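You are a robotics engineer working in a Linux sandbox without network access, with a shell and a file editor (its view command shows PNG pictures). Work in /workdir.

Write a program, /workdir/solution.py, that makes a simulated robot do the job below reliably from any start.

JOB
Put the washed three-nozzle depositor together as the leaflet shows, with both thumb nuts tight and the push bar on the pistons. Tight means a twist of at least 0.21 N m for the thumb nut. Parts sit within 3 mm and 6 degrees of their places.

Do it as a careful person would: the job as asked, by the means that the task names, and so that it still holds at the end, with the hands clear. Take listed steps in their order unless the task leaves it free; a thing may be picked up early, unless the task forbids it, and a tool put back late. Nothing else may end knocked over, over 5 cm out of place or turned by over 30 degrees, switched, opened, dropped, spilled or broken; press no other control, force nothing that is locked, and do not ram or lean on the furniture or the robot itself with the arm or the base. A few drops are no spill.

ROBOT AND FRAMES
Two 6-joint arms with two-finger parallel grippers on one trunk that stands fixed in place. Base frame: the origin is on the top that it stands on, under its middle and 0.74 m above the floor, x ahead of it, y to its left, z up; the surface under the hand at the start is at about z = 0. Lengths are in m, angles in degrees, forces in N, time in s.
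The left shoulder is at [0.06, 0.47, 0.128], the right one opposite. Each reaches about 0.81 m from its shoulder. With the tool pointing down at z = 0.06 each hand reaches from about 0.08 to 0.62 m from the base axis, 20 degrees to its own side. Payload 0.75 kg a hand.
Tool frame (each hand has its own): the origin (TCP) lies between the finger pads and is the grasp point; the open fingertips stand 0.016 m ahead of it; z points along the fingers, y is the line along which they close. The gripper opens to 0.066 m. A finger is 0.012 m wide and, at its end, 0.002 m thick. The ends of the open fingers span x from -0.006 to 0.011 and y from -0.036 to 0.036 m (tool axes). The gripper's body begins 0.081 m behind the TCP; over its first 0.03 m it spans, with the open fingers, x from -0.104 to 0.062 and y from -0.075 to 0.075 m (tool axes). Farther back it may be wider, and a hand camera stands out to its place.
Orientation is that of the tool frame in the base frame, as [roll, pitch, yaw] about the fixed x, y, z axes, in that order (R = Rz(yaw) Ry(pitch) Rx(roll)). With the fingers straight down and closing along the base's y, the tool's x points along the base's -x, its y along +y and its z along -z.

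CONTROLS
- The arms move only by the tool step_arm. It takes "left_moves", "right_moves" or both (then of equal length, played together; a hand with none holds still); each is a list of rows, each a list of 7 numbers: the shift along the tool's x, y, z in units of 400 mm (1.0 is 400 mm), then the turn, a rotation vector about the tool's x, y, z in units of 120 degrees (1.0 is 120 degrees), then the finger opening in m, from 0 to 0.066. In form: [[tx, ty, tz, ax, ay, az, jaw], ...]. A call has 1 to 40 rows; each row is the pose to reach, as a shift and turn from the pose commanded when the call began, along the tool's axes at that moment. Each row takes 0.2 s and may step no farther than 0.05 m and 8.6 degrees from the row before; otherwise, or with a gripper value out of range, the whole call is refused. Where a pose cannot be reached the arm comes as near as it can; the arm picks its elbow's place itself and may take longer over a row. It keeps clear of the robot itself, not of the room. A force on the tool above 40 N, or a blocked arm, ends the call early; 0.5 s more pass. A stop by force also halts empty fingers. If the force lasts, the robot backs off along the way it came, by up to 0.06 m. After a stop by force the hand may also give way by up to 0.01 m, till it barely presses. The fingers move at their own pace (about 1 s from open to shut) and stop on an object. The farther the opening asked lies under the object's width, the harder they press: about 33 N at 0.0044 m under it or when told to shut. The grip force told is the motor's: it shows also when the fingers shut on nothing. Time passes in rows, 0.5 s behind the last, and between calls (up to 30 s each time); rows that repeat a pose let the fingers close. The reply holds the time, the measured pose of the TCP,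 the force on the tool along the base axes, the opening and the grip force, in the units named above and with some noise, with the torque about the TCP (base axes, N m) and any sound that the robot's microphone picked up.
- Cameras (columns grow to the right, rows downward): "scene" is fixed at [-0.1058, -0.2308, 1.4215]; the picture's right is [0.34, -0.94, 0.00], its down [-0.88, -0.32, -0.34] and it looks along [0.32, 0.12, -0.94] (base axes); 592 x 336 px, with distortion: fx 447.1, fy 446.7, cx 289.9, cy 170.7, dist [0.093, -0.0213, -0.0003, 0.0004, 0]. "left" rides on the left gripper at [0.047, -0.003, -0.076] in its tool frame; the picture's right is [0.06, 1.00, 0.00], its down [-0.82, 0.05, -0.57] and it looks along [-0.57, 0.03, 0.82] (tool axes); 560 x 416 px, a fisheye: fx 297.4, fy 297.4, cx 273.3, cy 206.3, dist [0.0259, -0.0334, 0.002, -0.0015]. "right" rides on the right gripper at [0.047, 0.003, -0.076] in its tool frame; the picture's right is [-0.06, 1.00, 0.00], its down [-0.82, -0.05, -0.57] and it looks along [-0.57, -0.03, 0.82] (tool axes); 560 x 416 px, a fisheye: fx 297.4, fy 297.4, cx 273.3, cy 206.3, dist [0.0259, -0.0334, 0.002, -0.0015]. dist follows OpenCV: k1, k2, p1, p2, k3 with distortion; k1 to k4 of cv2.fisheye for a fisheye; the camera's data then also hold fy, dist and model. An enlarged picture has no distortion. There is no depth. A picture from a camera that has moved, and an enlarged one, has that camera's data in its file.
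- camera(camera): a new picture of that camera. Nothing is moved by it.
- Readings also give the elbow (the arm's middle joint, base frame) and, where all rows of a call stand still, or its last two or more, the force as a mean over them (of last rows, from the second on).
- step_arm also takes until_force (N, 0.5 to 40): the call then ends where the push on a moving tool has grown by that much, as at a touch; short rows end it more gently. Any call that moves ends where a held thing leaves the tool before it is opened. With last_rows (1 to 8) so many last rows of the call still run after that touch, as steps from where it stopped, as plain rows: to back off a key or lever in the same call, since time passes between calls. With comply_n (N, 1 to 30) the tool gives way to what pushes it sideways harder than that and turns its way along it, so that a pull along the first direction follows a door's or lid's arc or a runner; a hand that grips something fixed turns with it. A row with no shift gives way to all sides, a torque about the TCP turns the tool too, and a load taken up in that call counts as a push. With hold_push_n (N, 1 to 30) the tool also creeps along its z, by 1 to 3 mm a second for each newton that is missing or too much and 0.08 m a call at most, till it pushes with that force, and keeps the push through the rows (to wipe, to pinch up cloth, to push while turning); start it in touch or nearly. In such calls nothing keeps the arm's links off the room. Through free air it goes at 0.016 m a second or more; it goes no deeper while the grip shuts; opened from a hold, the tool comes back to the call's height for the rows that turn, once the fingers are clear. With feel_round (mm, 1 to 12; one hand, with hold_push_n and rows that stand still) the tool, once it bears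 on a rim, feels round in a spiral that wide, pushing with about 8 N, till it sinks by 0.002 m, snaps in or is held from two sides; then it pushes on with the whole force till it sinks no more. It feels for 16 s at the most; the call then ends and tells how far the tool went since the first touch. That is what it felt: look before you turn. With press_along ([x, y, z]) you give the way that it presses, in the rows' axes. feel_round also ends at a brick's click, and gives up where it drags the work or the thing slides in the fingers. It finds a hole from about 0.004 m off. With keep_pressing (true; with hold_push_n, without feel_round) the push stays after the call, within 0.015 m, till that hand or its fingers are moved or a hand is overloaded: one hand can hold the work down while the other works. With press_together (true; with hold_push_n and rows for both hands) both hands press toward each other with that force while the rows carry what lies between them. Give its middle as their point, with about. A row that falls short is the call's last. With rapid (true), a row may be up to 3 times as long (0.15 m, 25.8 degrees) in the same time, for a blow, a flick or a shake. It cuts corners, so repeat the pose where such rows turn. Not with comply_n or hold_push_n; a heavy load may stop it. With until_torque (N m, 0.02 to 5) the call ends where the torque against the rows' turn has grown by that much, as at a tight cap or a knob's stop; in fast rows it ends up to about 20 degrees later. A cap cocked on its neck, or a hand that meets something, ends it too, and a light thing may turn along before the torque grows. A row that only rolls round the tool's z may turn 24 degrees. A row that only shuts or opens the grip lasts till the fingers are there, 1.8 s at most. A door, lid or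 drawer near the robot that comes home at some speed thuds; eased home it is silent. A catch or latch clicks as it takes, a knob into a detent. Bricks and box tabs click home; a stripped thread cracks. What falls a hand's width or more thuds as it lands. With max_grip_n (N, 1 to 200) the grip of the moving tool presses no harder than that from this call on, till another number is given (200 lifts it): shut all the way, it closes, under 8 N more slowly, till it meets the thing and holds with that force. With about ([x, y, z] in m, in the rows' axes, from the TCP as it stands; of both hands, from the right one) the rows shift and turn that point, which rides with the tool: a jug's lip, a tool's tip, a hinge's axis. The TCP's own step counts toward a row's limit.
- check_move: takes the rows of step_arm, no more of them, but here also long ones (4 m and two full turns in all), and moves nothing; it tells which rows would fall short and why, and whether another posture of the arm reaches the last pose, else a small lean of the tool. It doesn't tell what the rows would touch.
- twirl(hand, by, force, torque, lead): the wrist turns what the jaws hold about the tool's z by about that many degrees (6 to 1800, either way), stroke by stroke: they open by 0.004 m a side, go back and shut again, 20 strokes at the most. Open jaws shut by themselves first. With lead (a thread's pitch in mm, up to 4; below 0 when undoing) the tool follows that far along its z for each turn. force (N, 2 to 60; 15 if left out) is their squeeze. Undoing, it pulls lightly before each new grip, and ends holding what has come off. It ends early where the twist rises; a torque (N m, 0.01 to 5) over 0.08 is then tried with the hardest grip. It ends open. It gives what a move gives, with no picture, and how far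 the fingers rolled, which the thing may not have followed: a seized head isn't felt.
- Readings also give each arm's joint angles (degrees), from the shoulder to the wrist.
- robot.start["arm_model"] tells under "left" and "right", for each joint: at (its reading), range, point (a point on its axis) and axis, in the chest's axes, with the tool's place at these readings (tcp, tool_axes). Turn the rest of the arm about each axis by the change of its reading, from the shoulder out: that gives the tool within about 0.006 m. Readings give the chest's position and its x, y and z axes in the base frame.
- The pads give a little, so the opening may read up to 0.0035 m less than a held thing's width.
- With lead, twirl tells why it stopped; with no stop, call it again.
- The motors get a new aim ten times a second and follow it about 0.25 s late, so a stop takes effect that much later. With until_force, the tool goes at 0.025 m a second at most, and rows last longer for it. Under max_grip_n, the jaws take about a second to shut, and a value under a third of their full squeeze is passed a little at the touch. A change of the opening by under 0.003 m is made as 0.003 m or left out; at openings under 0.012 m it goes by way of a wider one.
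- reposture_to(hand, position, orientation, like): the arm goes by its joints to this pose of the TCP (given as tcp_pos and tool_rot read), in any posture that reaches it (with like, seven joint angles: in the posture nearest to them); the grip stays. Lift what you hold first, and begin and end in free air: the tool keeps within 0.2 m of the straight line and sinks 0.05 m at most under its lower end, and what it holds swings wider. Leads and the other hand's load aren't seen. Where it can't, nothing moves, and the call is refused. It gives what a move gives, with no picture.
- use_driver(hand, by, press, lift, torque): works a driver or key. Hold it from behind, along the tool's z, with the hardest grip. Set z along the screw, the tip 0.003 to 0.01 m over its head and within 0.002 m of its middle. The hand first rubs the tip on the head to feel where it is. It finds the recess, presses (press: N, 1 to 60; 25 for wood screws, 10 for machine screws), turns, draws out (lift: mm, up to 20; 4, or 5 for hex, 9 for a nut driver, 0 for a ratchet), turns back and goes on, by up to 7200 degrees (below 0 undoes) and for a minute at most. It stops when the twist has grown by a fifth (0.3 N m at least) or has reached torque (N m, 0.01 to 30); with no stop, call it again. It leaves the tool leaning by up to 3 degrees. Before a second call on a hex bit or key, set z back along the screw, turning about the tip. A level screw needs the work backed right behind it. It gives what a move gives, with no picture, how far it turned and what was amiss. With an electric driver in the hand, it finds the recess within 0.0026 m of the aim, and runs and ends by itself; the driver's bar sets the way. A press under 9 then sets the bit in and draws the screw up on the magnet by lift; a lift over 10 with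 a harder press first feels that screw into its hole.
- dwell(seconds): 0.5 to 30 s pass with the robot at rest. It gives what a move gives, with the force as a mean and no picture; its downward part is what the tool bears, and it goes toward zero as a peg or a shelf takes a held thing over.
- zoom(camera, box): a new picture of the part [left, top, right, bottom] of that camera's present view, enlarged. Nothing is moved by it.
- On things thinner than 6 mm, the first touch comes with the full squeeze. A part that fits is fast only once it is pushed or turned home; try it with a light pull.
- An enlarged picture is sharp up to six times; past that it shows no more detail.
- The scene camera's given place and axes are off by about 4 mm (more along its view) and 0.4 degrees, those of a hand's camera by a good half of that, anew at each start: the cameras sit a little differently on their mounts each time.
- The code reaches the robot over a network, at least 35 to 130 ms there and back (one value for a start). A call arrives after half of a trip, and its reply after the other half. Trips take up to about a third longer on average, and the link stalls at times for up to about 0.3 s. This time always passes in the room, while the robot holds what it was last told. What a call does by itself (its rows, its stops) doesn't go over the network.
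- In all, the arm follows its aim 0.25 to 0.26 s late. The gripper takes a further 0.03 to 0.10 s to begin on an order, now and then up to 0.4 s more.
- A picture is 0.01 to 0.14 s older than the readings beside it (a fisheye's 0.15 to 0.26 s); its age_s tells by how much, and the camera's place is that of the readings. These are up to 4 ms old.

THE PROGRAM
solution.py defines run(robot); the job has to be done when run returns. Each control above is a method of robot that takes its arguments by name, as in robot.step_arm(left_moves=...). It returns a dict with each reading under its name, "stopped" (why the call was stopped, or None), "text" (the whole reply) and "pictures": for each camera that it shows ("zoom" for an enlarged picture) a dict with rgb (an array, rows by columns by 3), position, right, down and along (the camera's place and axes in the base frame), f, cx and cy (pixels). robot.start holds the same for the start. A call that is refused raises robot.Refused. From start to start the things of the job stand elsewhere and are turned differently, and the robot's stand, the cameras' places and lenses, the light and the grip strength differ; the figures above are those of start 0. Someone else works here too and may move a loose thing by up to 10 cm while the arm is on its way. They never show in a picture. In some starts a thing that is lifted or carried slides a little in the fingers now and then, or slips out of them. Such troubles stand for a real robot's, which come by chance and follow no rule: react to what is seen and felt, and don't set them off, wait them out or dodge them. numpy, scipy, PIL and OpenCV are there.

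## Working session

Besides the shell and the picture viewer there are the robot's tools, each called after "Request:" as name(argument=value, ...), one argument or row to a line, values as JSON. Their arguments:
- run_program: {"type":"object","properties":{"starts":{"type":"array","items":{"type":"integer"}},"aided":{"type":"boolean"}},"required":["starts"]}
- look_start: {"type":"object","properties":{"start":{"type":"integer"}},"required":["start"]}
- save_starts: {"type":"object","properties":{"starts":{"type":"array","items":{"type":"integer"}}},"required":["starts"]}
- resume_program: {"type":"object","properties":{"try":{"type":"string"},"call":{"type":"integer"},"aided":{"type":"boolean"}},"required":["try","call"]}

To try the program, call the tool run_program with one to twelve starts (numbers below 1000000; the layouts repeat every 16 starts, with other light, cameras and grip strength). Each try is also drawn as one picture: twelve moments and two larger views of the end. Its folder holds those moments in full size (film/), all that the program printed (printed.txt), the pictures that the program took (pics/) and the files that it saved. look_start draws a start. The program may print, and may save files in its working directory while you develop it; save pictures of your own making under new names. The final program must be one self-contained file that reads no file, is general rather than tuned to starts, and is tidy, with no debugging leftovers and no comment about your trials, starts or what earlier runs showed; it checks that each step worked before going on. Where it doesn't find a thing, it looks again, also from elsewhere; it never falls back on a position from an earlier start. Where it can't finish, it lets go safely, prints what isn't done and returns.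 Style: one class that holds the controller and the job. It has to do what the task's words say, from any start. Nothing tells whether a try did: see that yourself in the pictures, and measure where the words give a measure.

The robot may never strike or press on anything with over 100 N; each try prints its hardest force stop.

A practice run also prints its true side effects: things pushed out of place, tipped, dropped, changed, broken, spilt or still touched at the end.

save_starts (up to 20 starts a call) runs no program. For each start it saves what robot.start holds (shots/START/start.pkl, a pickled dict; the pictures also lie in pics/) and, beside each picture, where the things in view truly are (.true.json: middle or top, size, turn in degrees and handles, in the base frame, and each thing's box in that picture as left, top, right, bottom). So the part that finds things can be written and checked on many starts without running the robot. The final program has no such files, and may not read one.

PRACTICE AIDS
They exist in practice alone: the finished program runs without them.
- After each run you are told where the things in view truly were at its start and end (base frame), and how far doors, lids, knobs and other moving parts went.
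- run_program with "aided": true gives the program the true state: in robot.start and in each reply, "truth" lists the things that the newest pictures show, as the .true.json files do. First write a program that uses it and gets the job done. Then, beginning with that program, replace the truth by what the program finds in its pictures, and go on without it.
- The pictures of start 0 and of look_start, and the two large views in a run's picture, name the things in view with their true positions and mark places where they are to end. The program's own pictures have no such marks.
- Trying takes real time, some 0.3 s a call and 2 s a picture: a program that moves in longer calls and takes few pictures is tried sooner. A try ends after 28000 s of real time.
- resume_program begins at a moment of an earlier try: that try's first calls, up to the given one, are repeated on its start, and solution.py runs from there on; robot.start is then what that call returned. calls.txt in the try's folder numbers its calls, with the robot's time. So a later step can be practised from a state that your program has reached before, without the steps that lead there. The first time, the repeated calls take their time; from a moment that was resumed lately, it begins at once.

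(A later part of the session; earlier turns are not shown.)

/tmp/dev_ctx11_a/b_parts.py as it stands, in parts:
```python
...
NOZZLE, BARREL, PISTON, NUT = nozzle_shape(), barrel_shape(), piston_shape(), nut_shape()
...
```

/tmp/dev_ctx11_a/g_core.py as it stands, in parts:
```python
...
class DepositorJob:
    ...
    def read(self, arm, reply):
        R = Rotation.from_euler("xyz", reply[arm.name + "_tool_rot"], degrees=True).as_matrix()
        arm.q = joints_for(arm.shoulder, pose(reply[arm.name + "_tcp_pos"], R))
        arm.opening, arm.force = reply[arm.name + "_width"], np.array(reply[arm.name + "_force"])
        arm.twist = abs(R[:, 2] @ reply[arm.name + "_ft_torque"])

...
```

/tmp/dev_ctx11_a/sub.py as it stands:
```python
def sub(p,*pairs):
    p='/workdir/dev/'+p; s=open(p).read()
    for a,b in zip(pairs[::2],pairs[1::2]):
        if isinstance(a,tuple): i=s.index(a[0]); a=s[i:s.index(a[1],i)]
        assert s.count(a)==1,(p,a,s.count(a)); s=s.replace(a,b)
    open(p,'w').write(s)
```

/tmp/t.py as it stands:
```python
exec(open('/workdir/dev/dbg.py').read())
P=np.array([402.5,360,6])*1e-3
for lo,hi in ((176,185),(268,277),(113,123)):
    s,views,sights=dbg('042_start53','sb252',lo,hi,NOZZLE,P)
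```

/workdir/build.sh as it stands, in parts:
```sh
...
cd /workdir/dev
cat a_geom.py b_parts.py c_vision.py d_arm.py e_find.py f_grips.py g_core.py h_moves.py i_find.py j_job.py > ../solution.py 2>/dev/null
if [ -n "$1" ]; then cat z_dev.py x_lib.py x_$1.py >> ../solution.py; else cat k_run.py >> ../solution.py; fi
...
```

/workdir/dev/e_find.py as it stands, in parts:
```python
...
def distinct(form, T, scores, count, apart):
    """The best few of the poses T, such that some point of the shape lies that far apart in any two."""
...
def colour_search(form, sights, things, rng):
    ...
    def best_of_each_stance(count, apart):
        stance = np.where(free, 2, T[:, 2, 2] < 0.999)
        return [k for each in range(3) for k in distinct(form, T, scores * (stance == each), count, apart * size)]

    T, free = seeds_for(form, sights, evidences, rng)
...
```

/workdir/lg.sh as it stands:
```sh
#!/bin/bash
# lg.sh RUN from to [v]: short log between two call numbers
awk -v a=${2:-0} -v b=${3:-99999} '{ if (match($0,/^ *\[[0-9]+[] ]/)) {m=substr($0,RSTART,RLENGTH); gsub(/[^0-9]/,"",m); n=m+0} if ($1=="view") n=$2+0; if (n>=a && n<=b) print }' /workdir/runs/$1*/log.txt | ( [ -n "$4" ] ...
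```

```bash
cd /workdir && python3 - <<'E'
exec(open('dev/sub.py').read())
sub('e_find.py',"""        return [k for each in range(3) for k in distinct(form, T, scores * (stance == each), count, apart * size)]
""","""        chosen = [k for each in range(3) for k in distinct(form, T, scores * (stance == each), count, apart * size)]
        if form is NOZZLE:  # Its colours tell where it is, but hardly which way it points.
            ways = np.round(1.2 * T[:, :3, 2]) @ (1, 3, 9) + 27 * free
            chosen += [(scores * (ways == way)).argmax() for way in np.unique(ways[scores > 0.5 * scores.max().clip(0)])]
        return sorted(set(chosen))
""")
E
./build.sh r; time python3 /tmp/t.py | grep -v "off [1-9][0-9][0-9]" | grep -v "sup 0.[0-3]"; time python3 dev/dropdet.py 037 50 51 52 53 54 55 56 57
```

```text
042_start53 3 views
   flat [404. 352.   5.] tilt 72 off 8 area 3165 fill 0.90 n3 sup 0.56 cnt 147 off 7
042_start53 3 views
   flat [405. 360.   5.] tilt 72 off 2 area 2875 fill 0.84 n3 sup 0.47 cnt 126 off 5
   FREE [407. 357.   2.] tilt 69 off 6 area 2985 fill 0.87 n3 sup 0.56 cnt 123 off 7
042_start53 3 views
50 179 barrel [440 257  48] 0 found off 6 tilt 0
50 234 barrel [449 -94  20] 90 found off 6 tilt 90
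50 287 barrel [493 -38  40] 180 found off 6 tilt 0
50 383 thumb nut [469 288   9] 180 found off 8 tilt 0
LEAD [ 38.97 320.43  19.56]
50 411 thumb nut [ 42 335   9] 180 MISS lead off 18
LEAD [-13.13  70.02  14.31]
50 518 thumb nut [-7 62  9] 0 MISS lead off 11
51 148 nozzle [327 263  70] 0 found off 3 tilt 1
51 172 nozzle [308  81  22] 180 found off 4 tilt 180
52 107 nozzle [426 131  12] 72 found off 7 tilt 72
52 264 barrel [487 200  20] 90 found off 9 tilt 90
52 289 barrel [485 -41  20] 90 found off 6 tilt 90
52 437 thumb nut [193  65  11] 38 found off 4 tilt 29
53 112 nozzle [267  70  12] 72 found off 2 tilt 72
53 169 nozzle [311 295  20] 72 found off 4 tilt 72
53 232 nozzle [180  31  74] 72 found off 2 tilt 72
54 240 barrel [205  49  20] 90 found off 1 tilt 90
54 338 clamp plate [ 274 -189   24] 0 found off 1 tilt 0
54 361 clamp plate [ 271 -187   24] 0 found off 1 tilt 0
54 387 clamp plate [291 -65  82] 37 found off 1 tilt 143
54 415 clamp plate [291 -66  81] 37 found off 1 tilt 37
54 441 clamp plate [322 -58  45] 17 found off 1 tilt 163
55 155 nozzle [356 223  20] 72 found off 7 tilt 72
55 180 nozzle [ 33 276  12] 72 found off 342 tilt 0
55 244 nozzle [169 221  12] 72 found off 7 tilt 72
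55 315 nozzle [474  23  12] 72 found off 8 tilt 72
55 340 nozzle [483   6  12] 72 found off 7 tilt 72
55 364 nozzle [486 194  12] 72 found off 8 tilt 72
56 151 nozzle [409 132  12] 72 found off 1 tilt 72
56 236 nozzle [296 157  12] 72 found off 2 tilt 72
56 262 nozzle [124 127  12] 72 found off 3 tilt 72
56 287 nozzle [164 282  12] 72 found off 2 tilt 72
56 314 nozzle [152 244  12] 72 found off 2 tilt 72
56 339 nozzle [154 228  12] 72 found off 2 tilt 72
57 138 nozzle [369 174  12] 72 found off 6 tilt 72
57 163 nozzle [374 -11  12] 72 found off 5 tilt 72
LEAD [ 53.48 148.57  15.  ]
57 363 thumb nut [ 56 150  14] 90 MISS lead off 3
57 715 thumb nut [ 56 150  14] 90 found off 2 tilt 90
real	0m3.793s
user	0m3.796s
sys	0m0.075s

real	1m40.019s
user	1m35.702s
sys	0m0.332s
```

Request:
resume_program(
  try="037_start52",
  call=438,
  aided=true,
)

```text
start 52: the program ran to its end; ended at 854 s after 115 calls; force stops 0; side effects: none; picture: runs/043_start52/film.png
truly, at the start (base frame, m): depositor frame middle [0.287, -0.005, 0.086], turned 174.0 degrees; depositor nozzle middle [0.328, 0.362, 0.04], turned -90.0 degrees; depositor barrel middle [0.385, 0.395, 0.048], turned -107.0 degrees; depositor piston middle [0.462, -0.131, 0.066], turned 41.0 degrees; depositor nozzle middle [0.328, 0.3, 0.04], turned -90.0 degrees; depositor barrel middle [0.508, 0.304, 0.019], turned -93.0 degrees; depositor piston middle [0.462, -0.213, 0.066], turned 44.0 degrees; depositor nozzle middle [0.328, 0.238, 0.04], turned -90.0 degrees; depositor barrel middle [0.441, 0.227, 0.048], turned -62.0 degrees; depositor piston middle [0.373, -0.369, 0.074], turned -64.0 degrees; clamp plate middle [0.259, -0.243, 0.024], turned -92.0 degrees; push bar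 middle [0.335, -0.246, 0.027], turned -92.0 degrees; thumb nut middle [0.232, 0.348, 0.017], turned -33.0 degrees; thumb nut middle [0.249, 0.408, 0.012], turned 165.0 degrees; piston drainer middle [0.331, -0.245, 0.01], turned -92.0 degrees; barrel drainer middle [0.34, 0.3, 0.024], turned -90.0 degrees
truly, at the end (base frame, m): depositor frame middle [0.287, 0.034, 0.086], turned -158.0 degrees; depositor nozzle middle [0.286, 0.034, 0.054], turned -100.0 degrees; depositor barrel middle [0.234, 0.012, 0.102], turned -104.0 degrees; depositor piston middle [0.462, -0.131, 0.066], turned 41.0 degrees; depositor nozzle middle [0.235, 0.012, 0.054], turned -112.0 degrees; depositor barrel middle [0.287, 0.034, 0.102], turned -28.0 degrees; depositor piston middle [0.462, -0.213, 0.066], turned 44.0 degrees; depositor nozzle middle [0.338, 0.054, 0.054], turned 116.0 degrees; depositor barrel middle [0.339, 0.054, 0.102], turned 69.0 degrees; depositor piston middle [0.373, -0.369, 0.074], turned -64.0 degrees; clamp plate middle [0.287, 0.033, 0.146], turned 22.0 degrees; push bar middle [0.335, -0.246, 0.027], turned -92.0 degrees; thumb nut middle [0.192, -0.005, 0.166], turned 18.0 degrees; thumb nut middle [0.381, 0.072, 0.166], turned 2.0 degrees; barrel drainer middle [0.336, 0.301, 0.024], turned -91.0 degrees; piston drainer middle [0.331, -0.245, 0.01], turned -92.0 degrees
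Setback: resumed.
Setback: a thumb nut is out of reach.
done True
```

Request:
resume_program(
  try="037_start50",
  call=519,
  aided=true,
)

```text
start 50: the program ran to its end; ended at 1286 s after 221 calls; force stops 0; side effects: none; picture: runs/044_start50/film.png
truly, at the start (base frame, m): depositor frame middle [0.253, 0.025, 0.086], turned -76.0 degrees; depositor nozzle middle [0.328, 0.362, 0.04], turned -90.0 degrees; depositor barrel middle [0.502, 0.367, 0.019], turned -91.0 degrees; depositor piston middle [0.439, -0.135, 0.074], turned -77.0 degrees; depositor nozzle middle [0.328, 0.3, 0.04], turned -90.0 degrees; depositor barrel middle [0.442, 0.292, 0.048], turned 24.0 degrees; depositor piston middle [0.383, -0.466, 0.011], turned -8.0 degrees; depositor nozzle middle [0.328, 0.238, 0.04], turned -90.0 degrees; depositor barrel middle [0.268, 0.202, 0.048], turned 59.0 degrees; depositor piston middle [0.439, -0.363, 0.074], turned -164.0 degrees; clamp plate middle [0.268, -0.25, 0.024], turned -90.0 degrees; push bar middle [0.344, -0.25, 0.027], turned -90.0 degrees; thumb nut middle [0.219, 0.334, 0.01], turned 109.0 degrees; thumb nut middle [0.449, 0.217, 0.017], turned -92.0 degrees; piston drainer middle [0.34, -0.25, 0.01], turned -90.0 degrees; depositor leaflet middle [0.611, 0.051, 0.133], turned -89.0 degrees
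truly, at the end (base frame, m): depositor frame middle [0.253, 0.025, 0.086], turned -76.0 degrees; depositor nozzle middle [0.253, 0.025, 0.054], turned -74.0 degrees; depositor barrel middle [0.254, 0.024, 0.102], turned 44.0 degrees; depositor piston middle [0.44, -0.137, 0.074], turned -77.0 degrees; depositor nozzle middle [0.239, 0.08, 0.054], turned -166.0 degrees; depositor barrel middle [0.267, -0.03, 0.102], turned 127.0 degrees; depositor piston middle [0.383, -0.466, 0.011], turned -8.0 degrees; depositor nozzle middle [0.267, -0.03, 0.054], turned -2.0 degrees; depositor barrel middle [0.239, 0.079, 0.102], turned -168.0 degrees; depositor piston middle [0.439, -0.364, 0.074], turned -164.0 degrees; clamp plate middle [0.253, 0.026, 0.146], turned -76.0 degrees; push bar middle [0.344, -0.25, 0.027], turned -90.0 degrees; thumb nut middle [0.228, 0.124, 0.166], turned 174.0 degrees; thumb nut middle [0.278, -0.074, 0.166], turned -129.0 degrees; barrel drainer middle [0.339, 0.302, 0.024], turned -90.0 degrees; piston drainer middle [0.34, -0.25, 0.01], turned -90.0 degrees
Setback: resumed.
Setback: the left arm was stopped on its way: out of reach.
done True
```

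```bash
cd /workdir && for r in 043 044; do W=200 ./lg.sh $r 0 9999 | grep -v "found \(leaflet\|clamp\|barrel\|push\|piston\)\|saved\|^(" | head -40; done
```

```text
[0 t0] SETBACK Setback('resumed')
[3 t669] SURVEY [207.29 9.69 184.78]
 found thumb nut [197 64 12] tilt 38 sup 0.50 fill 0.73 | off 4 tilt 38
[14 t687] surveyed; missing []
[14 t687] REACH_IN left 0.056 [198.97 71.12 21.07] [-0.17 -0.62 -0.77]
[28 t715] SETBACK Setback('a thumb nut is out of reach')
[29 t718] SURVEY [192.23 61.46 5.18]
 found thumb nut [200 106 8] tilt 0 sup 0.71 fill 0.69 | off 5 tilt 0
[40 t740] surveyed; missing []
[40 t740] PICK thumb nut left tilt 0 z 11 cost 0.51 from [199.77 106.26 -0.04] 0 to [196.17 -6.28 149.89] 
[50 t758] picked True 0.0268
[72 t781] SEAT True thumb nut est [196.4 -7.41 165.89] tilt 0.1 yaw -158.0 T[0.192, -0.005, 0.166] tilt 0 yaw 18.0
[72 t781] PICK thumb nut left tilt -105 z 11 cost 12.88 from [254.98 416.94 20.93] 134 to [93.99 93.99 15. ] TABLE 45
[75 t796] picked False 0.0456
[75 t796] PICK thumb nut left tilt -15 z 11 cost 2.17 from [253.35 404.45 4.92] 40 to [386.18 69.16 150.1 ] 
[85 t812] picked True 0.028
[107 t836] SEAT True thumb nut est [385.94 69.22 166.11] tilt 0.1 yaw -157.7 T[0.381, 0.072, 0.166] tilt 0 yaw 2.0
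[110 t841] SEAT True thumb nut est [386.31 69.11 166.11] tilt 0.1 yaw -157.8 T[0.381, 0.072, 0.166] tilt 0 yaw 2.0
[112 t848] LACK 0.00 9 None
[114 t849] SEAT True thumb nut est [195.74 -7.1 165.88] tilt 0.1 yaw -157.7 T[0.192, -0.005, 0.166] tilt 0 yaw 18.0
[0 t0] SETBACK Setback('resumed')
[3 t872] SURVEY [ 94.47 113.66 239.29]
 found thumb nut [-14 63 9] tilt 0 sup 0.48 fill 0.67 | off 7 tilt 0
[13 t886] surveyed; missing []
[13 t886] PICK thumb nut left tilt -45 z 11 cost 4.40 from [-14.28 62.93 0.38] 0 to [100. 50. 0.] TABLE 0
[15 t910] LACK 0.00 11 None
[21 t916] picked True 0.0267
 [23] step_arm: left hand out of reach, approached as far as the arm can: row 1 (row 1: the arm would meet the robot's body; short by 0.008 m and 1.0 degrees)
[24 t920] SETBACK Setback('the left arm was stopped on its way: out of reach')
[26 t925] SURVEY [-14.28 62.93 0.38]
[28 t935] LACK 0.00 12 thumb nut
[32 t949] LACK 0.00 9 None
[35 t958] LACK 0.00 9 None
[38 t961] surveyed; missing []
[40 t981] LACK 0.72 16 thumb nut
[49 t989] SURVEY [150.98 47.76 0.95]
[50 t993] LACK 0.65 16 None
 found thumb nut [151 50 8] tilt 0 sup 0.59 fill 0.74 | off 7 tilt 0
[60 t1008] surveyed; missing []
[60 t1008] PICK thumb nut right tilt 0 z 11 cost 1.43 from [150.91 49.81 -0.16] 0 to [271.97 -73.1 150.38] 
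[61 t1018] LACK 0.68 16 None
[68 t1024] picked True 0.0267
[71 t1036] LACK 0.57 16 thumb nut
[98 t1058] SEAT True thumb nut est [271.02 -72.83 166.38] tilt 0.1 yaw -76.4 T[0.278, -0.074, 0.166] tilt 0 yaw -129.0
[98 t1058] PICK thumb nut left tilt -150 z 11 cost 28.80 from [ 33.71 335.4 16.43] 175 to [ 93.99 106.01 15. ] TABLE -45
[106 t1085] picked True 0.0284
[121 t1104] PICK thumb nut right tilt 75 z 11 cost 11.56 from [ 93.88 106.98 12.56] 89 to [106.01 -93.99 15. ] TABLE -135
[123 t1130] LACK 0.00 12 None
[124 t1137] LACK 0.43 16 None
[130 t1143] picked True 0.0267
[133 t1158] LACK 0.23 16 thumb nut
[146 t1168] PICK thumb nut right tilt -45 z 11 cost 3.50 from [105.96 -94.37 13.16] 90 to [125. -50. 0.] TABLE 0
[148 t1195] LACK 0.02 16 None
[154 t1202] picked True 0.0267
[156 t1210] LACK 0.43 16 thumb nut
[172 t1223] PICK thumb nut left tilt 0 z 11 cost 0.03 from [125.34 -49.04 -2.21] 0 to [222.67 125.14 150.17] 
[173 t1232] LACK 0.72 16 None
[181 t1245] picked True 0.0284
[216 t1278] SEAT True thumb nut est [222.14 124.5 166.18] tilt 0.1 yaw -76.0 T[0.228, 0.124, 0.166] tilt 0 yaw 174.0
[219 t1282] SEAT True thumb nut est [222.93 125.56 166.18] tilt 0.1 yaw -76.2 T[0.228, 0.124, 0.166] tilt 0 yaw 174.0
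```

Request:
resume_program(
  try="037_start57",
  call=716,
  aided=true,
)

```text
start 57: the program ran to its end; ended at 1476 s after 162 calls; force stops 0; side effects: none; picture: runs/045_start57/film.png
truly, at the start (base frame, m): depositor frame middle [0.235, 0.048, 0.086], turned 164.0 degrees; depositor nozzle middle [0.319, 0.373, 0.04], turned -92.0 degrees; depositor barrel middle [0.168, 0.346, 0.02], turned -95.0 degrees; depositor piston middle [0.536, -0.326, 0.011], turned 92.0 degrees; depositor nozzle middle [0.317, 0.311, 0.04], turned -92.0 degrees; depositor barrel middle [0.249, 0.41, 0.048], turned 100.0 degrees; depositor piston middle [0.408, -0.452, 0.011], turned -16.0 degrees; depositor nozzle middle [0.315, 0.25, 0.04], turned -92.0 degrees; depositor barrel middle [0.489, 0.223, 0.037], turned -153.0 degrees; depositor piston middle [0.411, -0.312, 0.074], turned -87.0 degrees; clamp plate middle [0.263, -0.248, 0.024], turned -87.0 degrees; push bar middle [0.339, -0.243, 0.027], turned -87.0 degrees; thumb nut middle [0.447, 0.29, 0.012], turned 105.0 degrees; thumb nut middle [0.227, 0.19, 0.009], turned 24.0 degrees; piston drainer middle [0.335, -0.243, 0.01], turned -87.0 degrees; barrel drainer middle [0.329, 0.311, 0.024], turned -92.0 degrees
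truly, at the end (base frame, m): depositor frame middle [0.253, 0.029, 0.086], turned -159.0 degrees; depositor nozzle middle [0.306, 0.049, 0.054], turned -14.0 degrees; depositor barrel middle [0.306, 0.048, 0.102], turned -164.0 degrees; depositor piston middle [0.536, -0.326, 0.011], turned 92.0 degrees; depositor nozzle middle [0.253, 0.029, 0.054], turned -155.0 degrees; depositor barrel middle [0.202, 0.009, 0.102], turned -28.0 degrees; depositor piston middle [0.408, -0.452, 0.011], turned -16.0 degrees; depositor nozzle middle [0.202, 0.009, 0.054], turned -68.0 degrees; depositor barrel middle [0.253, 0.029, 0.102], turned 81.0 degrees; depositor piston middle [0.411, -0.312, 0.074], turned -87.0 degrees; clamp plate middle [0.253, 0.028, 0.146], turned 21.0 degrees; push bar middle [0.339, -0.243, 0.027], turned -87.0 degrees; thumb nut middle [0.158, -0.008, 0.166], turned -115.0 degrees; thumb nut middle [0.348, 0.066, 0.166], turned -30.0 degrees; barrel drainer middle [0.328, 0.312, 0.024], turned -92.0 degrees; piston drainer middle [0.335, -0.243, 0.01], turned -87.0 degrees
Setback: resumed.
done True
```

Request:
resume_program(
  try="037_start55",
  call=653,
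  aided=true,
)

```text
start 55: the program ran to its end; ended at 1438 s after 206 calls; force stops 0; side effects: none; picture: runs/046_start55/film.png
truly, at the start (base frame, m): depositor frame middle [0.233, 0.014, 0.086], turned 6.0 degrees; depositor nozzle middle [0.328, 0.362, 0.04], turned -90.0 degrees; depositor barrel middle [0.265, 0.452, 0.019], turned 1.0 degrees; depositor piston middle [0.352, -0.375, 0.074], turned -16.0 degrees; depositor nozzle middle [0.328, 0.3, 0.04], turned -90.0 degrees; depositor barrel middle [0.408, 0.3, 0.048], turned -90.0 degrees; depositor piston middle [0.406, -0.15, 0.074], turned -91.0 degrees; depositor nozzle middle [0.328, 0.239, 0.04], turned -90.0 degrees; depositor barrel middle [0.497, 0.23, 0.02], turned 90.0 degrees; depositor piston middle [0.434, -0.316, 0.074], turned 179.0 degrees; clamp plate middle [0.267, -0.255, 0.024], turned -93.0 degrees; push bar middle [0.343, -0.259, 0.027], turned -93.0 degrees; thumb nut middle [0.445, 0.382, 0.017], turned -60.0 degrees; thumb nut middle [0.333, 0.191, 0.01], turned -42.0 degrees; piston drainer middle [0.339, -0.259, 0.01], turned -93.0 degrees; depositor leaflet middle [0.602, -0.009, 0.133], turned -90.0 degrees
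truly, at the end (base frame, m): depositor frame middle [0.242, 0.011, 0.086], turned 28.0 degrees; depositor nozzle middle [0.291, 0.037, 0.054], turned 51.0 degrees; depositor barrel middle [0.29, 0.036, 0.102], turned -47.0 degrees; depositor piston middle [0.352, -0.375, 0.074], turned -16.0 degrees; depositor nozzle middle [0.241, 0.01, 0.054], turned -134.0 degrees; depositor barrel middle [0.192, -0.017, 0.102], turned 123.0 degrees; depositor piston middle [0.406, -0.15, 0.074], turned -91.0 degrees; depositor nozzle middle [0.192, -0.016, 0.054], turned 1.0 degrees; depositor barrel middle [0.241, 0.01, 0.102], turned 132.0 degrees; depositor piston middle [0.434, -0.316, 0.074], turned 179.0 degrees; clamp plate middle [0.241, 0.01, 0.146], turned 28.0 degrees; push bar middle [0.343, -0.259, 0.027], turned -93.0 degrees; thumb nut middle [0.151, -0.037, 0.166], turned -9.0 degrees; thumb nut middle [0.332, 0.059, 0.166], turned 9.0 degrees; barrel drainer middle [0.335, 0.302, 0.024], turned -91.0 degrees; piston drainer middle [0.339, -0.259, 0.01], turned -93.0 degrees
Setback: resumed.
Setback: a thumb nut is missing.
done True
```

```bash
cd /workdir
for r in 045 046; do W=170 ./lg.sh $r 0 9999 | grep -v "found \(leaflet\|clamp\|barrel\|push\|piston\)\|saved\|^(\|SEAT True\|picked True" | head -32; done; cat dev/x_drop.py dev/x_all.py
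```

```text
[0 t0] SETBACK Setback('resumed')
[3 t1203] SURVEY [217.15 136.44 178.02]
 found thumb nut [ 55 147 14] tilt 90 sup 0.41 fill 0.57 | off 3 tilt 90
[16 t1231] LEAD [312.75 409.46 22.13]
 found thumb nut [184 437 8] tilt 0 sup 0.62 fill 0.84 | off 6 tilt 0
[26 t1247] surveyed; missing []
[26 t1247] PICK thumb nut left tilt 45 z 11 cost 5.35 from [184.28 436.65 -0.66] 0 to [225. 150. 0.] TABLE 0
[36 t1278] LACK 0.00 9 thumb nut
[48 t1288] PICK thumb nut left tilt 0 z 11 cost 0.54 from [228.63 146.95 0.01] 9 to [160.89 -6.82 150.07] 
[51 t1298] picked False 0.0455
[51 t1298] PICK thumb nut left tilt 0 z 11 cost 0.31 from [226.16 151.9 0.04] 1 to [160.87 -6.91 150.07] 
[78 t1330] PICK thumb nut left tilt -60 z 11 cost 3.99 from [ 51.86 138.94 14.33] 90 to [225. 150. 0.] TABLE 0
[80 t1353] LACK 0.00 9 None
[82 t1354] picked False 0.0464
[82 t1354] PICK thumb nut left tilt 75 z 11 cost 10.41 from [ 56.81 155.88 15.63] 89 to [233.5 150. 15. ] TABLE 180
[104 t1389] PICK thumb nut left tilt 45 z 11 cost 3.22 from [233.89 145.59 13.26] 90 to [225. 150. 0.] TABLE 0
[114 t1425] LACK 0.00 11 thumb nut
[127 t1435] PICK thumb nut left tilt 0 z 11 cost 0.35 from [226.16 147.89 0.61] 0 to [351.56 69.55 150.13] 
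[0 t0] SETBACK Setback('resumed')
[1 t1034] SURVEY [340.03 54.93 150.27]
[13 t1058] LEAD [341.37 50.38 173.41]
[67 t1166] LEAD [ 154.31 -508.75 8.5 ]
[97 t1216] LACK 0.00 9 None
[121 t1299] surveyed; missing ['thumb nut']
[121 t1299] SETBACK Setback('a thumb nut is missing')
[122 t1302] SURVEY [340.03 54.93 150.27]
 found thumb nut [338 49 181] tilt 157 sup 0.55 fill 0.57 | off 11 tilt 31
[133 t1322] surveyed; missing []
[133 t1322] PICK thumb nut left tilt 75 z 11 cost 10.01 from [337.63 45.63 188.96] 157 to [183.5 125. 15. ] TABLE 180
[136 t1336] picked False 0.0456
[136 t1336] PICK thumb nut right tilt 0 z 11 cost 2.15 from [341.03 53.19 167.66] 32 to [100. 75. 0.] TABLE 0
[151 t1369] LACK 0.28 16 thumb nut
[167 t1382] PICK thumb nut left tilt 0 z 11 cost 0.25 from [98.77 75.66 0.89] 1 to [338.65 56.35 150.46] 
[168 t1390] LACK 0.78 16 None
[177 t1411] LACK 0.00 10 thumb nut
RNG=np.random.default_rng()
def main(s):
    s.drop=False; s.drops=0
    carry,send=Dev.carry_over,Dev.send
    def carry_over(s,plan):
        s.drop=RNG.random()<0.33 and s.drops<6
        try: carry(s,plan)
        finally: s.drop=False
    def send2(s,arm,moves,**o):
        if s.drop and len(moves)>8:
            s.drop=False; s.drops+=1; moves=moves[:RNG.integers(4,len(moves))]
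            rows=[[*map(float,T[:3,3]/.4),*map(float,turn_vector(T[:3,:3])/(120*DEG)),0 if i<len(moves)-3 else min(.066,arm.opening+.012)] for i,T in enumerate(moves)]
            s.take(s.robot.step_arm(**{arm.name+'_moves':rows})); arm.aim=joints_for(arm.shoulder,linkage(arm.shoulder,arm.aim).tool@moves[-1])
            s.say('DROP',arm.held.form.name,s.where(arm.held)[:3,3]*1e3); moves=[np.eye(4)]
        return send(s,arm,moves,**o)
    Dev.carry_over,Dev.send=carry_over,send2
    s.assemble()
def main(s): s.assemble()
```

```bash
cd /workdir && ./build.sh all && cat dev/f_grips.py dev/d_arm.py | head -200
```

```text
# ---------------------------------------------------------------- ways to hold the parts

def grips_for(width, opening, top, pinches, tilts, offset=PAD_MIDDLE):
    """Grips across a part's y. A pinch is (x, z) on the part, how deep it lies in the fingers, and a cost."""
    grips = []
    for (x, z, depth, cost), tilt in itertools.product(pinches, np.radians(tilts)):
        R = turn(Y * tilt) @ DOWN
        tool = pose((np.array([x, 0, z]) - R @ (offset, 0, TIP - depth)) * MM, R)
        back = depth + max((top - z) * np.cos(tilt), -z * np.cos(tilt)) + 0.5 * width * abs(np.sin(tilt)) + 10
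        grips.append(Record(tilt=tilt, tool=tool, pinch=np.array([offset, 0, TIP - depth]) * MM, back=back * MM,
                            width=width * MM, opening=opening * MM, cost=cost + 0.8 * tilt ** 2 - 0.1 * tilt))
    return grips


def balls_of(form):
    """Balls that stand for a carried part: its solids' middles and rims."""
    points = form.edges[:, :3]
    points = points[np.unique((points / 0.012).round(), axis=0, return_index=True)[1]]
    return np.column_stack([points, np.full(len(points), 2 * MM), np.full(len(points), 2 * MM)])


GRIPS = {
    "frame": grips_for(57, 66, 62, [(x, 56, 8, abs(x) / 100) for x in (-28, -14, 0, 14, 28)], (-30, -15, 0, 15, 30)),
    "nozzle": grips_for(30, 46, 44, [(0, 36, 4, 0), (0, 38, 3, 0.3)], range(-150, 151, 15)),
    "barrel": grips_for(40, 51, 80, [(0, 64, 8, 0), (0, 48, 7, 0.2), (0, 68, 2, 0.8)], range(-90, 91, 15)),
    "clamp plate": grips_for(52, 66, 8, [(0, 4, 7, 0)], range(-40, 41, 10)),
    "thumb nut": grips_for(30, 46, 17, [(0, 11, 4, 0)], [*range(-150, 1, 15), *range(45, 151, 15)], offset=0)
    + grips_for(30, 46, 17, [(0, 11, 4, 2)], (15, 30), offset=0),  # Facing the camera, a nut hardly shows its tilt.
    "piston": grips_for(14, 34, 132, [(0, 104, 8, 0), (0, 96, 4, 0.2), (0, 60, 4, 0.4), (0, 36, 4, 0.6)], range(-135, 136, 15)),
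    "push bar": grips_for(28, 48, 14, [(0, 8, 6, 0)], range(-40, 41, 10)),
    "lump": grips_for(30, 56, 17, [(0, 11, 4, 0)], [*range(-60, -19, 5), *range(20, 61, 5)], offset=0),
}
RESTING_TILTS = {NOZZLE: (72,), BARREL: (0, 90), PLATE: (0,), NUT: (0, 90), PISTON: (0, 95.5), BAR: (0,)}
NUT_MIDDLE, NUT_GRIP, PITCH, THREAD = 11 * MM, 22 * MM, 1.25 * MM, 7.5 * MM
SNUG, TIGHT = 0.14, 0.35


def way_out(tools):
    """For tool poses: a backward shift, nearly level, that draws a part out from under something."""
    level = -tools[..., :3, 2] * (1, 1, 0)
    return 0.05 * level / np.linalg.norm(level, axis=-1, keepdims=True).clip(0.2) + Z * 0.012


def spins_of(form):
    """The turns about its own z that leave a shape as it was."""
    return poses(np.zeros(3), about(Z, np.radians(np.arange(0, 360, 15 if form.round else 180))))


def rests_of(form, tilts):
    """The poses in which a part is set down on the table at these tilts, with its middle over the origin."""
    rests = []
    for tilt in tilts:
        for heading in range(0, 360 if tilt else 1 if form.round else 180, 45):
            R = turn(Z * heading * DEG) @ turn(Y * tilt * DEG)
            rests.append(pose((*-R[:2, 2] * form.height / 2, -(form.corners @ R[2]).min()), R))
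    return np.array(rests)


def spread_of(shift, tilt):
    """A covariance from standard deviations in mm and degrees."""
    return np.diag(np.r_[np.broadcast_to(shift, 3) * MM, np.broadcast_to(tilt, 3) * DEG] ** 2)


def axial_pose(foot, axis):
    """The pose of a round part, with its x in the upright plane through its axis."""
    side = unit(np.cross(Z, axis)) if angle(axis, Z) % np.pi > 1e-3 else Y
    side = unit(side - axis * (side @ axis))
    return pose(foot, np.column_stack([np.cross(side, axis), side, axis]))


def squeezed(form, T, grip):
    """A part's pose in the tool's axes once the fingers have shut on it and drawn it to their middle."""
    pinched = apply(inverse(T), grip.pinch) * (not form.round, 0, 1)
    axis = T[:3, 2] if form.round else T[:3, 1]
    R = swing(axis, unit(axis * (1, 0, 1)) if form.round else Y * np.sign(axis[1])) @ T[:3, :3]
    return pose(apply(T, pinched) * (1, 0, 1) - R @ pinched, R)


# ---------------------------------------------------------------- the arms
# Joints: waist, shoulder, elbow, forearm roll, wrist pitch, wrist roll. These functions take arrays of any shape.

UPPER_ARM, FOREARM, WRIST_TO_TOOL, KINK = 0.3059, 0.30, 0.20, 11.31 * DEG
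LOWEST = np.array([-150, -95, 23, -168, 12, -170]) * DEG
HIGHEST = np.array([150, 66, 150, 168, 121, 170]) * DEG
TOOL_AXES = np.array([[0.0, 0, 1], [0, 1, 0], [-1, 0, 0]])
DOWN = np.diag([-1.0, 1, -1])
NO_MOVE = np.array([0.04, 0.08, 0.08, 0.1, 0.1, 0.15]) * DEG


def about(axis, angles):
    angles = np.asarray(angles, float)[..., None, None]
    cross = np.cross(np.eye(3), axis)
    return np.eye(3) + np.sin(angles) * cross + (1 - np.cos(angles)) * (cross @ cross)


def poses(p, R):
    T = np.zeros(np.broadcast_shapes(np.shape(p)[:-1], R.shape[:-2]) + (4, 4))
    T[..., :3, :3], T[..., :3, 3], T[..., 3, 3] = R, p, 1
    return T


def linkage(shoulder, q):
    """The tool's pose, the elbow, the wrist and the joints' axes."""
    waist = about(Z, q[..., 0])
    elbow = shoulder + (waist @ about(Y, q[..., 1] + KINK))[..., 2] * UPPER_ARM
    forearm = waist @ about(Y, q[..., 1] + q[..., 2] - np.pi / 2) @ about(X, q[..., 3])
    wrist = elbow + forearm[..., 0] * FOREARM
    R = forearm @ about(Y, q[..., 4]) @ about(X, q[..., 5]) @ TOOL_AXES
    axes = np.stack([waist[..., 2], waist[..., 1], waist[..., 1], forearm[..., 0], forearm[..., 1], R[..., 2]], axis=-2)
    return Record(tool=poses(wrist + R[..., 2] * WRIST_TO_TOOL, R), elbow=elbow, wrist=wrist, axes=axes)


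def joints_for(shoulder, T):
    """The joints that put the tool at T; beyond its reach the arm comes out straight, which is past its limits."""
    x, y, z = np.moveaxis(T[..., :3, 3] - T[..., :3, 2] * WRIST_TO_TOOL - shoulder, -1, 0)
    bend = np.arccos(np.clip((x * x + y * y + z * z - UPPER_ARM ** 2 - FOREARM ** 2) / (2 * UPPER_ARM * FOREARM), -1, 1))
    waist, elbow = np.arctan2(y, x), bend + KINK
    lean = np.arctan2(np.hypot(x, y), z) - np.arctan2(FOREARM * np.sin(bend), UPPER_ARM + FOREARM * np.cos(bend)) - KINK
    M = about(Y, np.pi / 2 - lean - elbow) @ about(Z, -waist) @ T[..., :3, :3] @ TOOL_AXES.T
    return np.stack([waist, lean, elbow, np.arctan2(M[..., 1, 0], -M[..., 2, 0]), np.arccos(M[..., 0, 0].clip(-1, 1)),
                     np.arctan2(M[..., 0, 1], M[..., 0, 2])], axis=-1)


def gravity_torques(shoulder, arm):
    """What the arm's weight puts on each joint, in N m."""
    hand = arm.tool[..., :3, 3] - 0.1 * arm.tool[..., :3, 2] - 0.02 * arm.tool[..., :3, 0]
    upper, fore = 0.7 * arm.elbow + 0.3 * shoulder, 0.4 * arm.elbow + 0.6 * arm.wrist
    at_wrist = 0.9 * (hand - arm.wrist)
    at_elbow = 0.9 * (hand - arm.elbow) + 0.75 * (fore - arm.elbow)
    at_shoulder = 0.9 * (hand - shoulder) + 0.75 * (fore - shoulder) + 0.8 * (upper - shoulder)
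    moments = np.stack([at_shoulder, at_shoulder, at_elbow, at_wrist, at_wrist, at_wrist], axis=-2)
    return (np.cross(moments, -9.8 * Z) * arm.axes).sum(axis=-1)


def friction_lag(shoulder, q):
    """How far each joint stays behind its command."""
    load = abs(gravity_torques(shoulder, linkage(shoulder, q))[1])
    return np.array([0.1, 0.42 + 0.08 * load, 0.42, 0.18, 0.24, 0.16]) * DEG


def strain(q):
    """A cost for postures near the joints' limits, infinite beyond them, and for a stretched arm, which is unsteady."""
    room = np.minimum(q - LOWEST, HIGHEST - q)
    cost = ((1 - room / (np.array([10, 10, 22, 50, 16, 20]) * DEG)).clip(0) ** 2).sum(axis=-1)
    cost = cost + ((60 * DEG - q[..., 2]).clip(0) / (18 * DEG)) ** 2
    return np.where(room.min(axis=-1) < 0, np.inf, cost + 0.1 * q[..., 3] ** 2 + 0.02 * q[..., 5] ** 2)


def body_balls(shoulder, q, balls):
    """The balls of a hand, given in its tool's axes, of its forearm and of the upper arm's knee, placed in the world."""
    arm = linkage(shoulder, q)
    centres = balls[:, :3] @ np.swapaxes(arm.tool[..., :3, :3], -1, -2) + arm.tool[..., None, :3, 3]
    along = np.linspace(0.15, 1, 6)[:, None]
    forearm = arm.wrist[..., None, :] * (1 - along) + arm.elbow[..., None, :] * along
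    knee = shoulder + (about(Z, q[..., 0]) @ about(Y, q[..., 1]))[..., None, :, 2] * UPPER_ARM * np.cos(KINK)
    return np.concatenate([centres, forearm, knee], axis=-2), np.vstack([balls[:, 3:], np.tile([0.035, 0.015], (6, 1)), [0.05, 0.01]])


def gaps(points, T, form, within):
    """Distances from points to a shape, good where they are less than within (one number, or one for each point)."""
    local = T[:3, :3].T @ points.reshape(-1, 3).T - (T[:3, 3] @ T[:3, :3])[:, None]
    distance = np.broadcast_to(within, points.shape[:-1]).flatten()
    near = np.flatnonzero(outside_of(local, form.corners) < distance)
    local = local[:, near]
    for part in form.solids if len(near) else ():
        close = outside_of(local, part.corners) < distance[near]
        to_part = (part.planes[:, :3] @ local[:, close] + part.planes[:, 3:]).max(axis=0, initial=-1)
        distance[near[close]] = np.minimum(distance[near[close]], to_part)
    return distance.reshape(points.shape[:-1])


def outside_of(columns, corners):
    """How far points, given as columns, lie outside the box round the corners."""
    low, high = corners.min(axis=0)[:, None], corners.max(axis=0)[:, None]
    return (np.abs(columns - (low + high) / 2) - (high - low) / 2).max(axis=0)


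def rows_needed(shoulder, a, b, shift, rotation):
    """Into how many steps the way between two postures must be cut to keep each under a shift and a rotation."""
    tools = linkage(shoulder, np.linspace(a, b, 5)).tool
    steps = np.array([step_between(A, B) for A, B in zip(tools, tools[1:])])
    return 1 + int(4 * max(np.linalg.norm(steps[:, :3], axis=1).max() / shift, np.linalg.norm(steps[:, 3:], axis=1).max() / rotation))


def rows_between(shoulder, a, b):
    return list(np.linspace(a, b, 1 + rows_needed(shoulder, a, b, 0.048, 8.4 * DEG))[1:])


def eased(a, b, shoulder):
    """Postures from a to b that slow down toward the end, where the arm would else cut the corner."""
    count = rows_needed(shoulder, a, b, 0.04, 7.6 * DEG)
    steps = np.r_[0.5, np.ones(count - 1), 0.4, 0.1]
    return [a + (b - a) * share for share in np.cumsum(steps) / steps.sum()]
```

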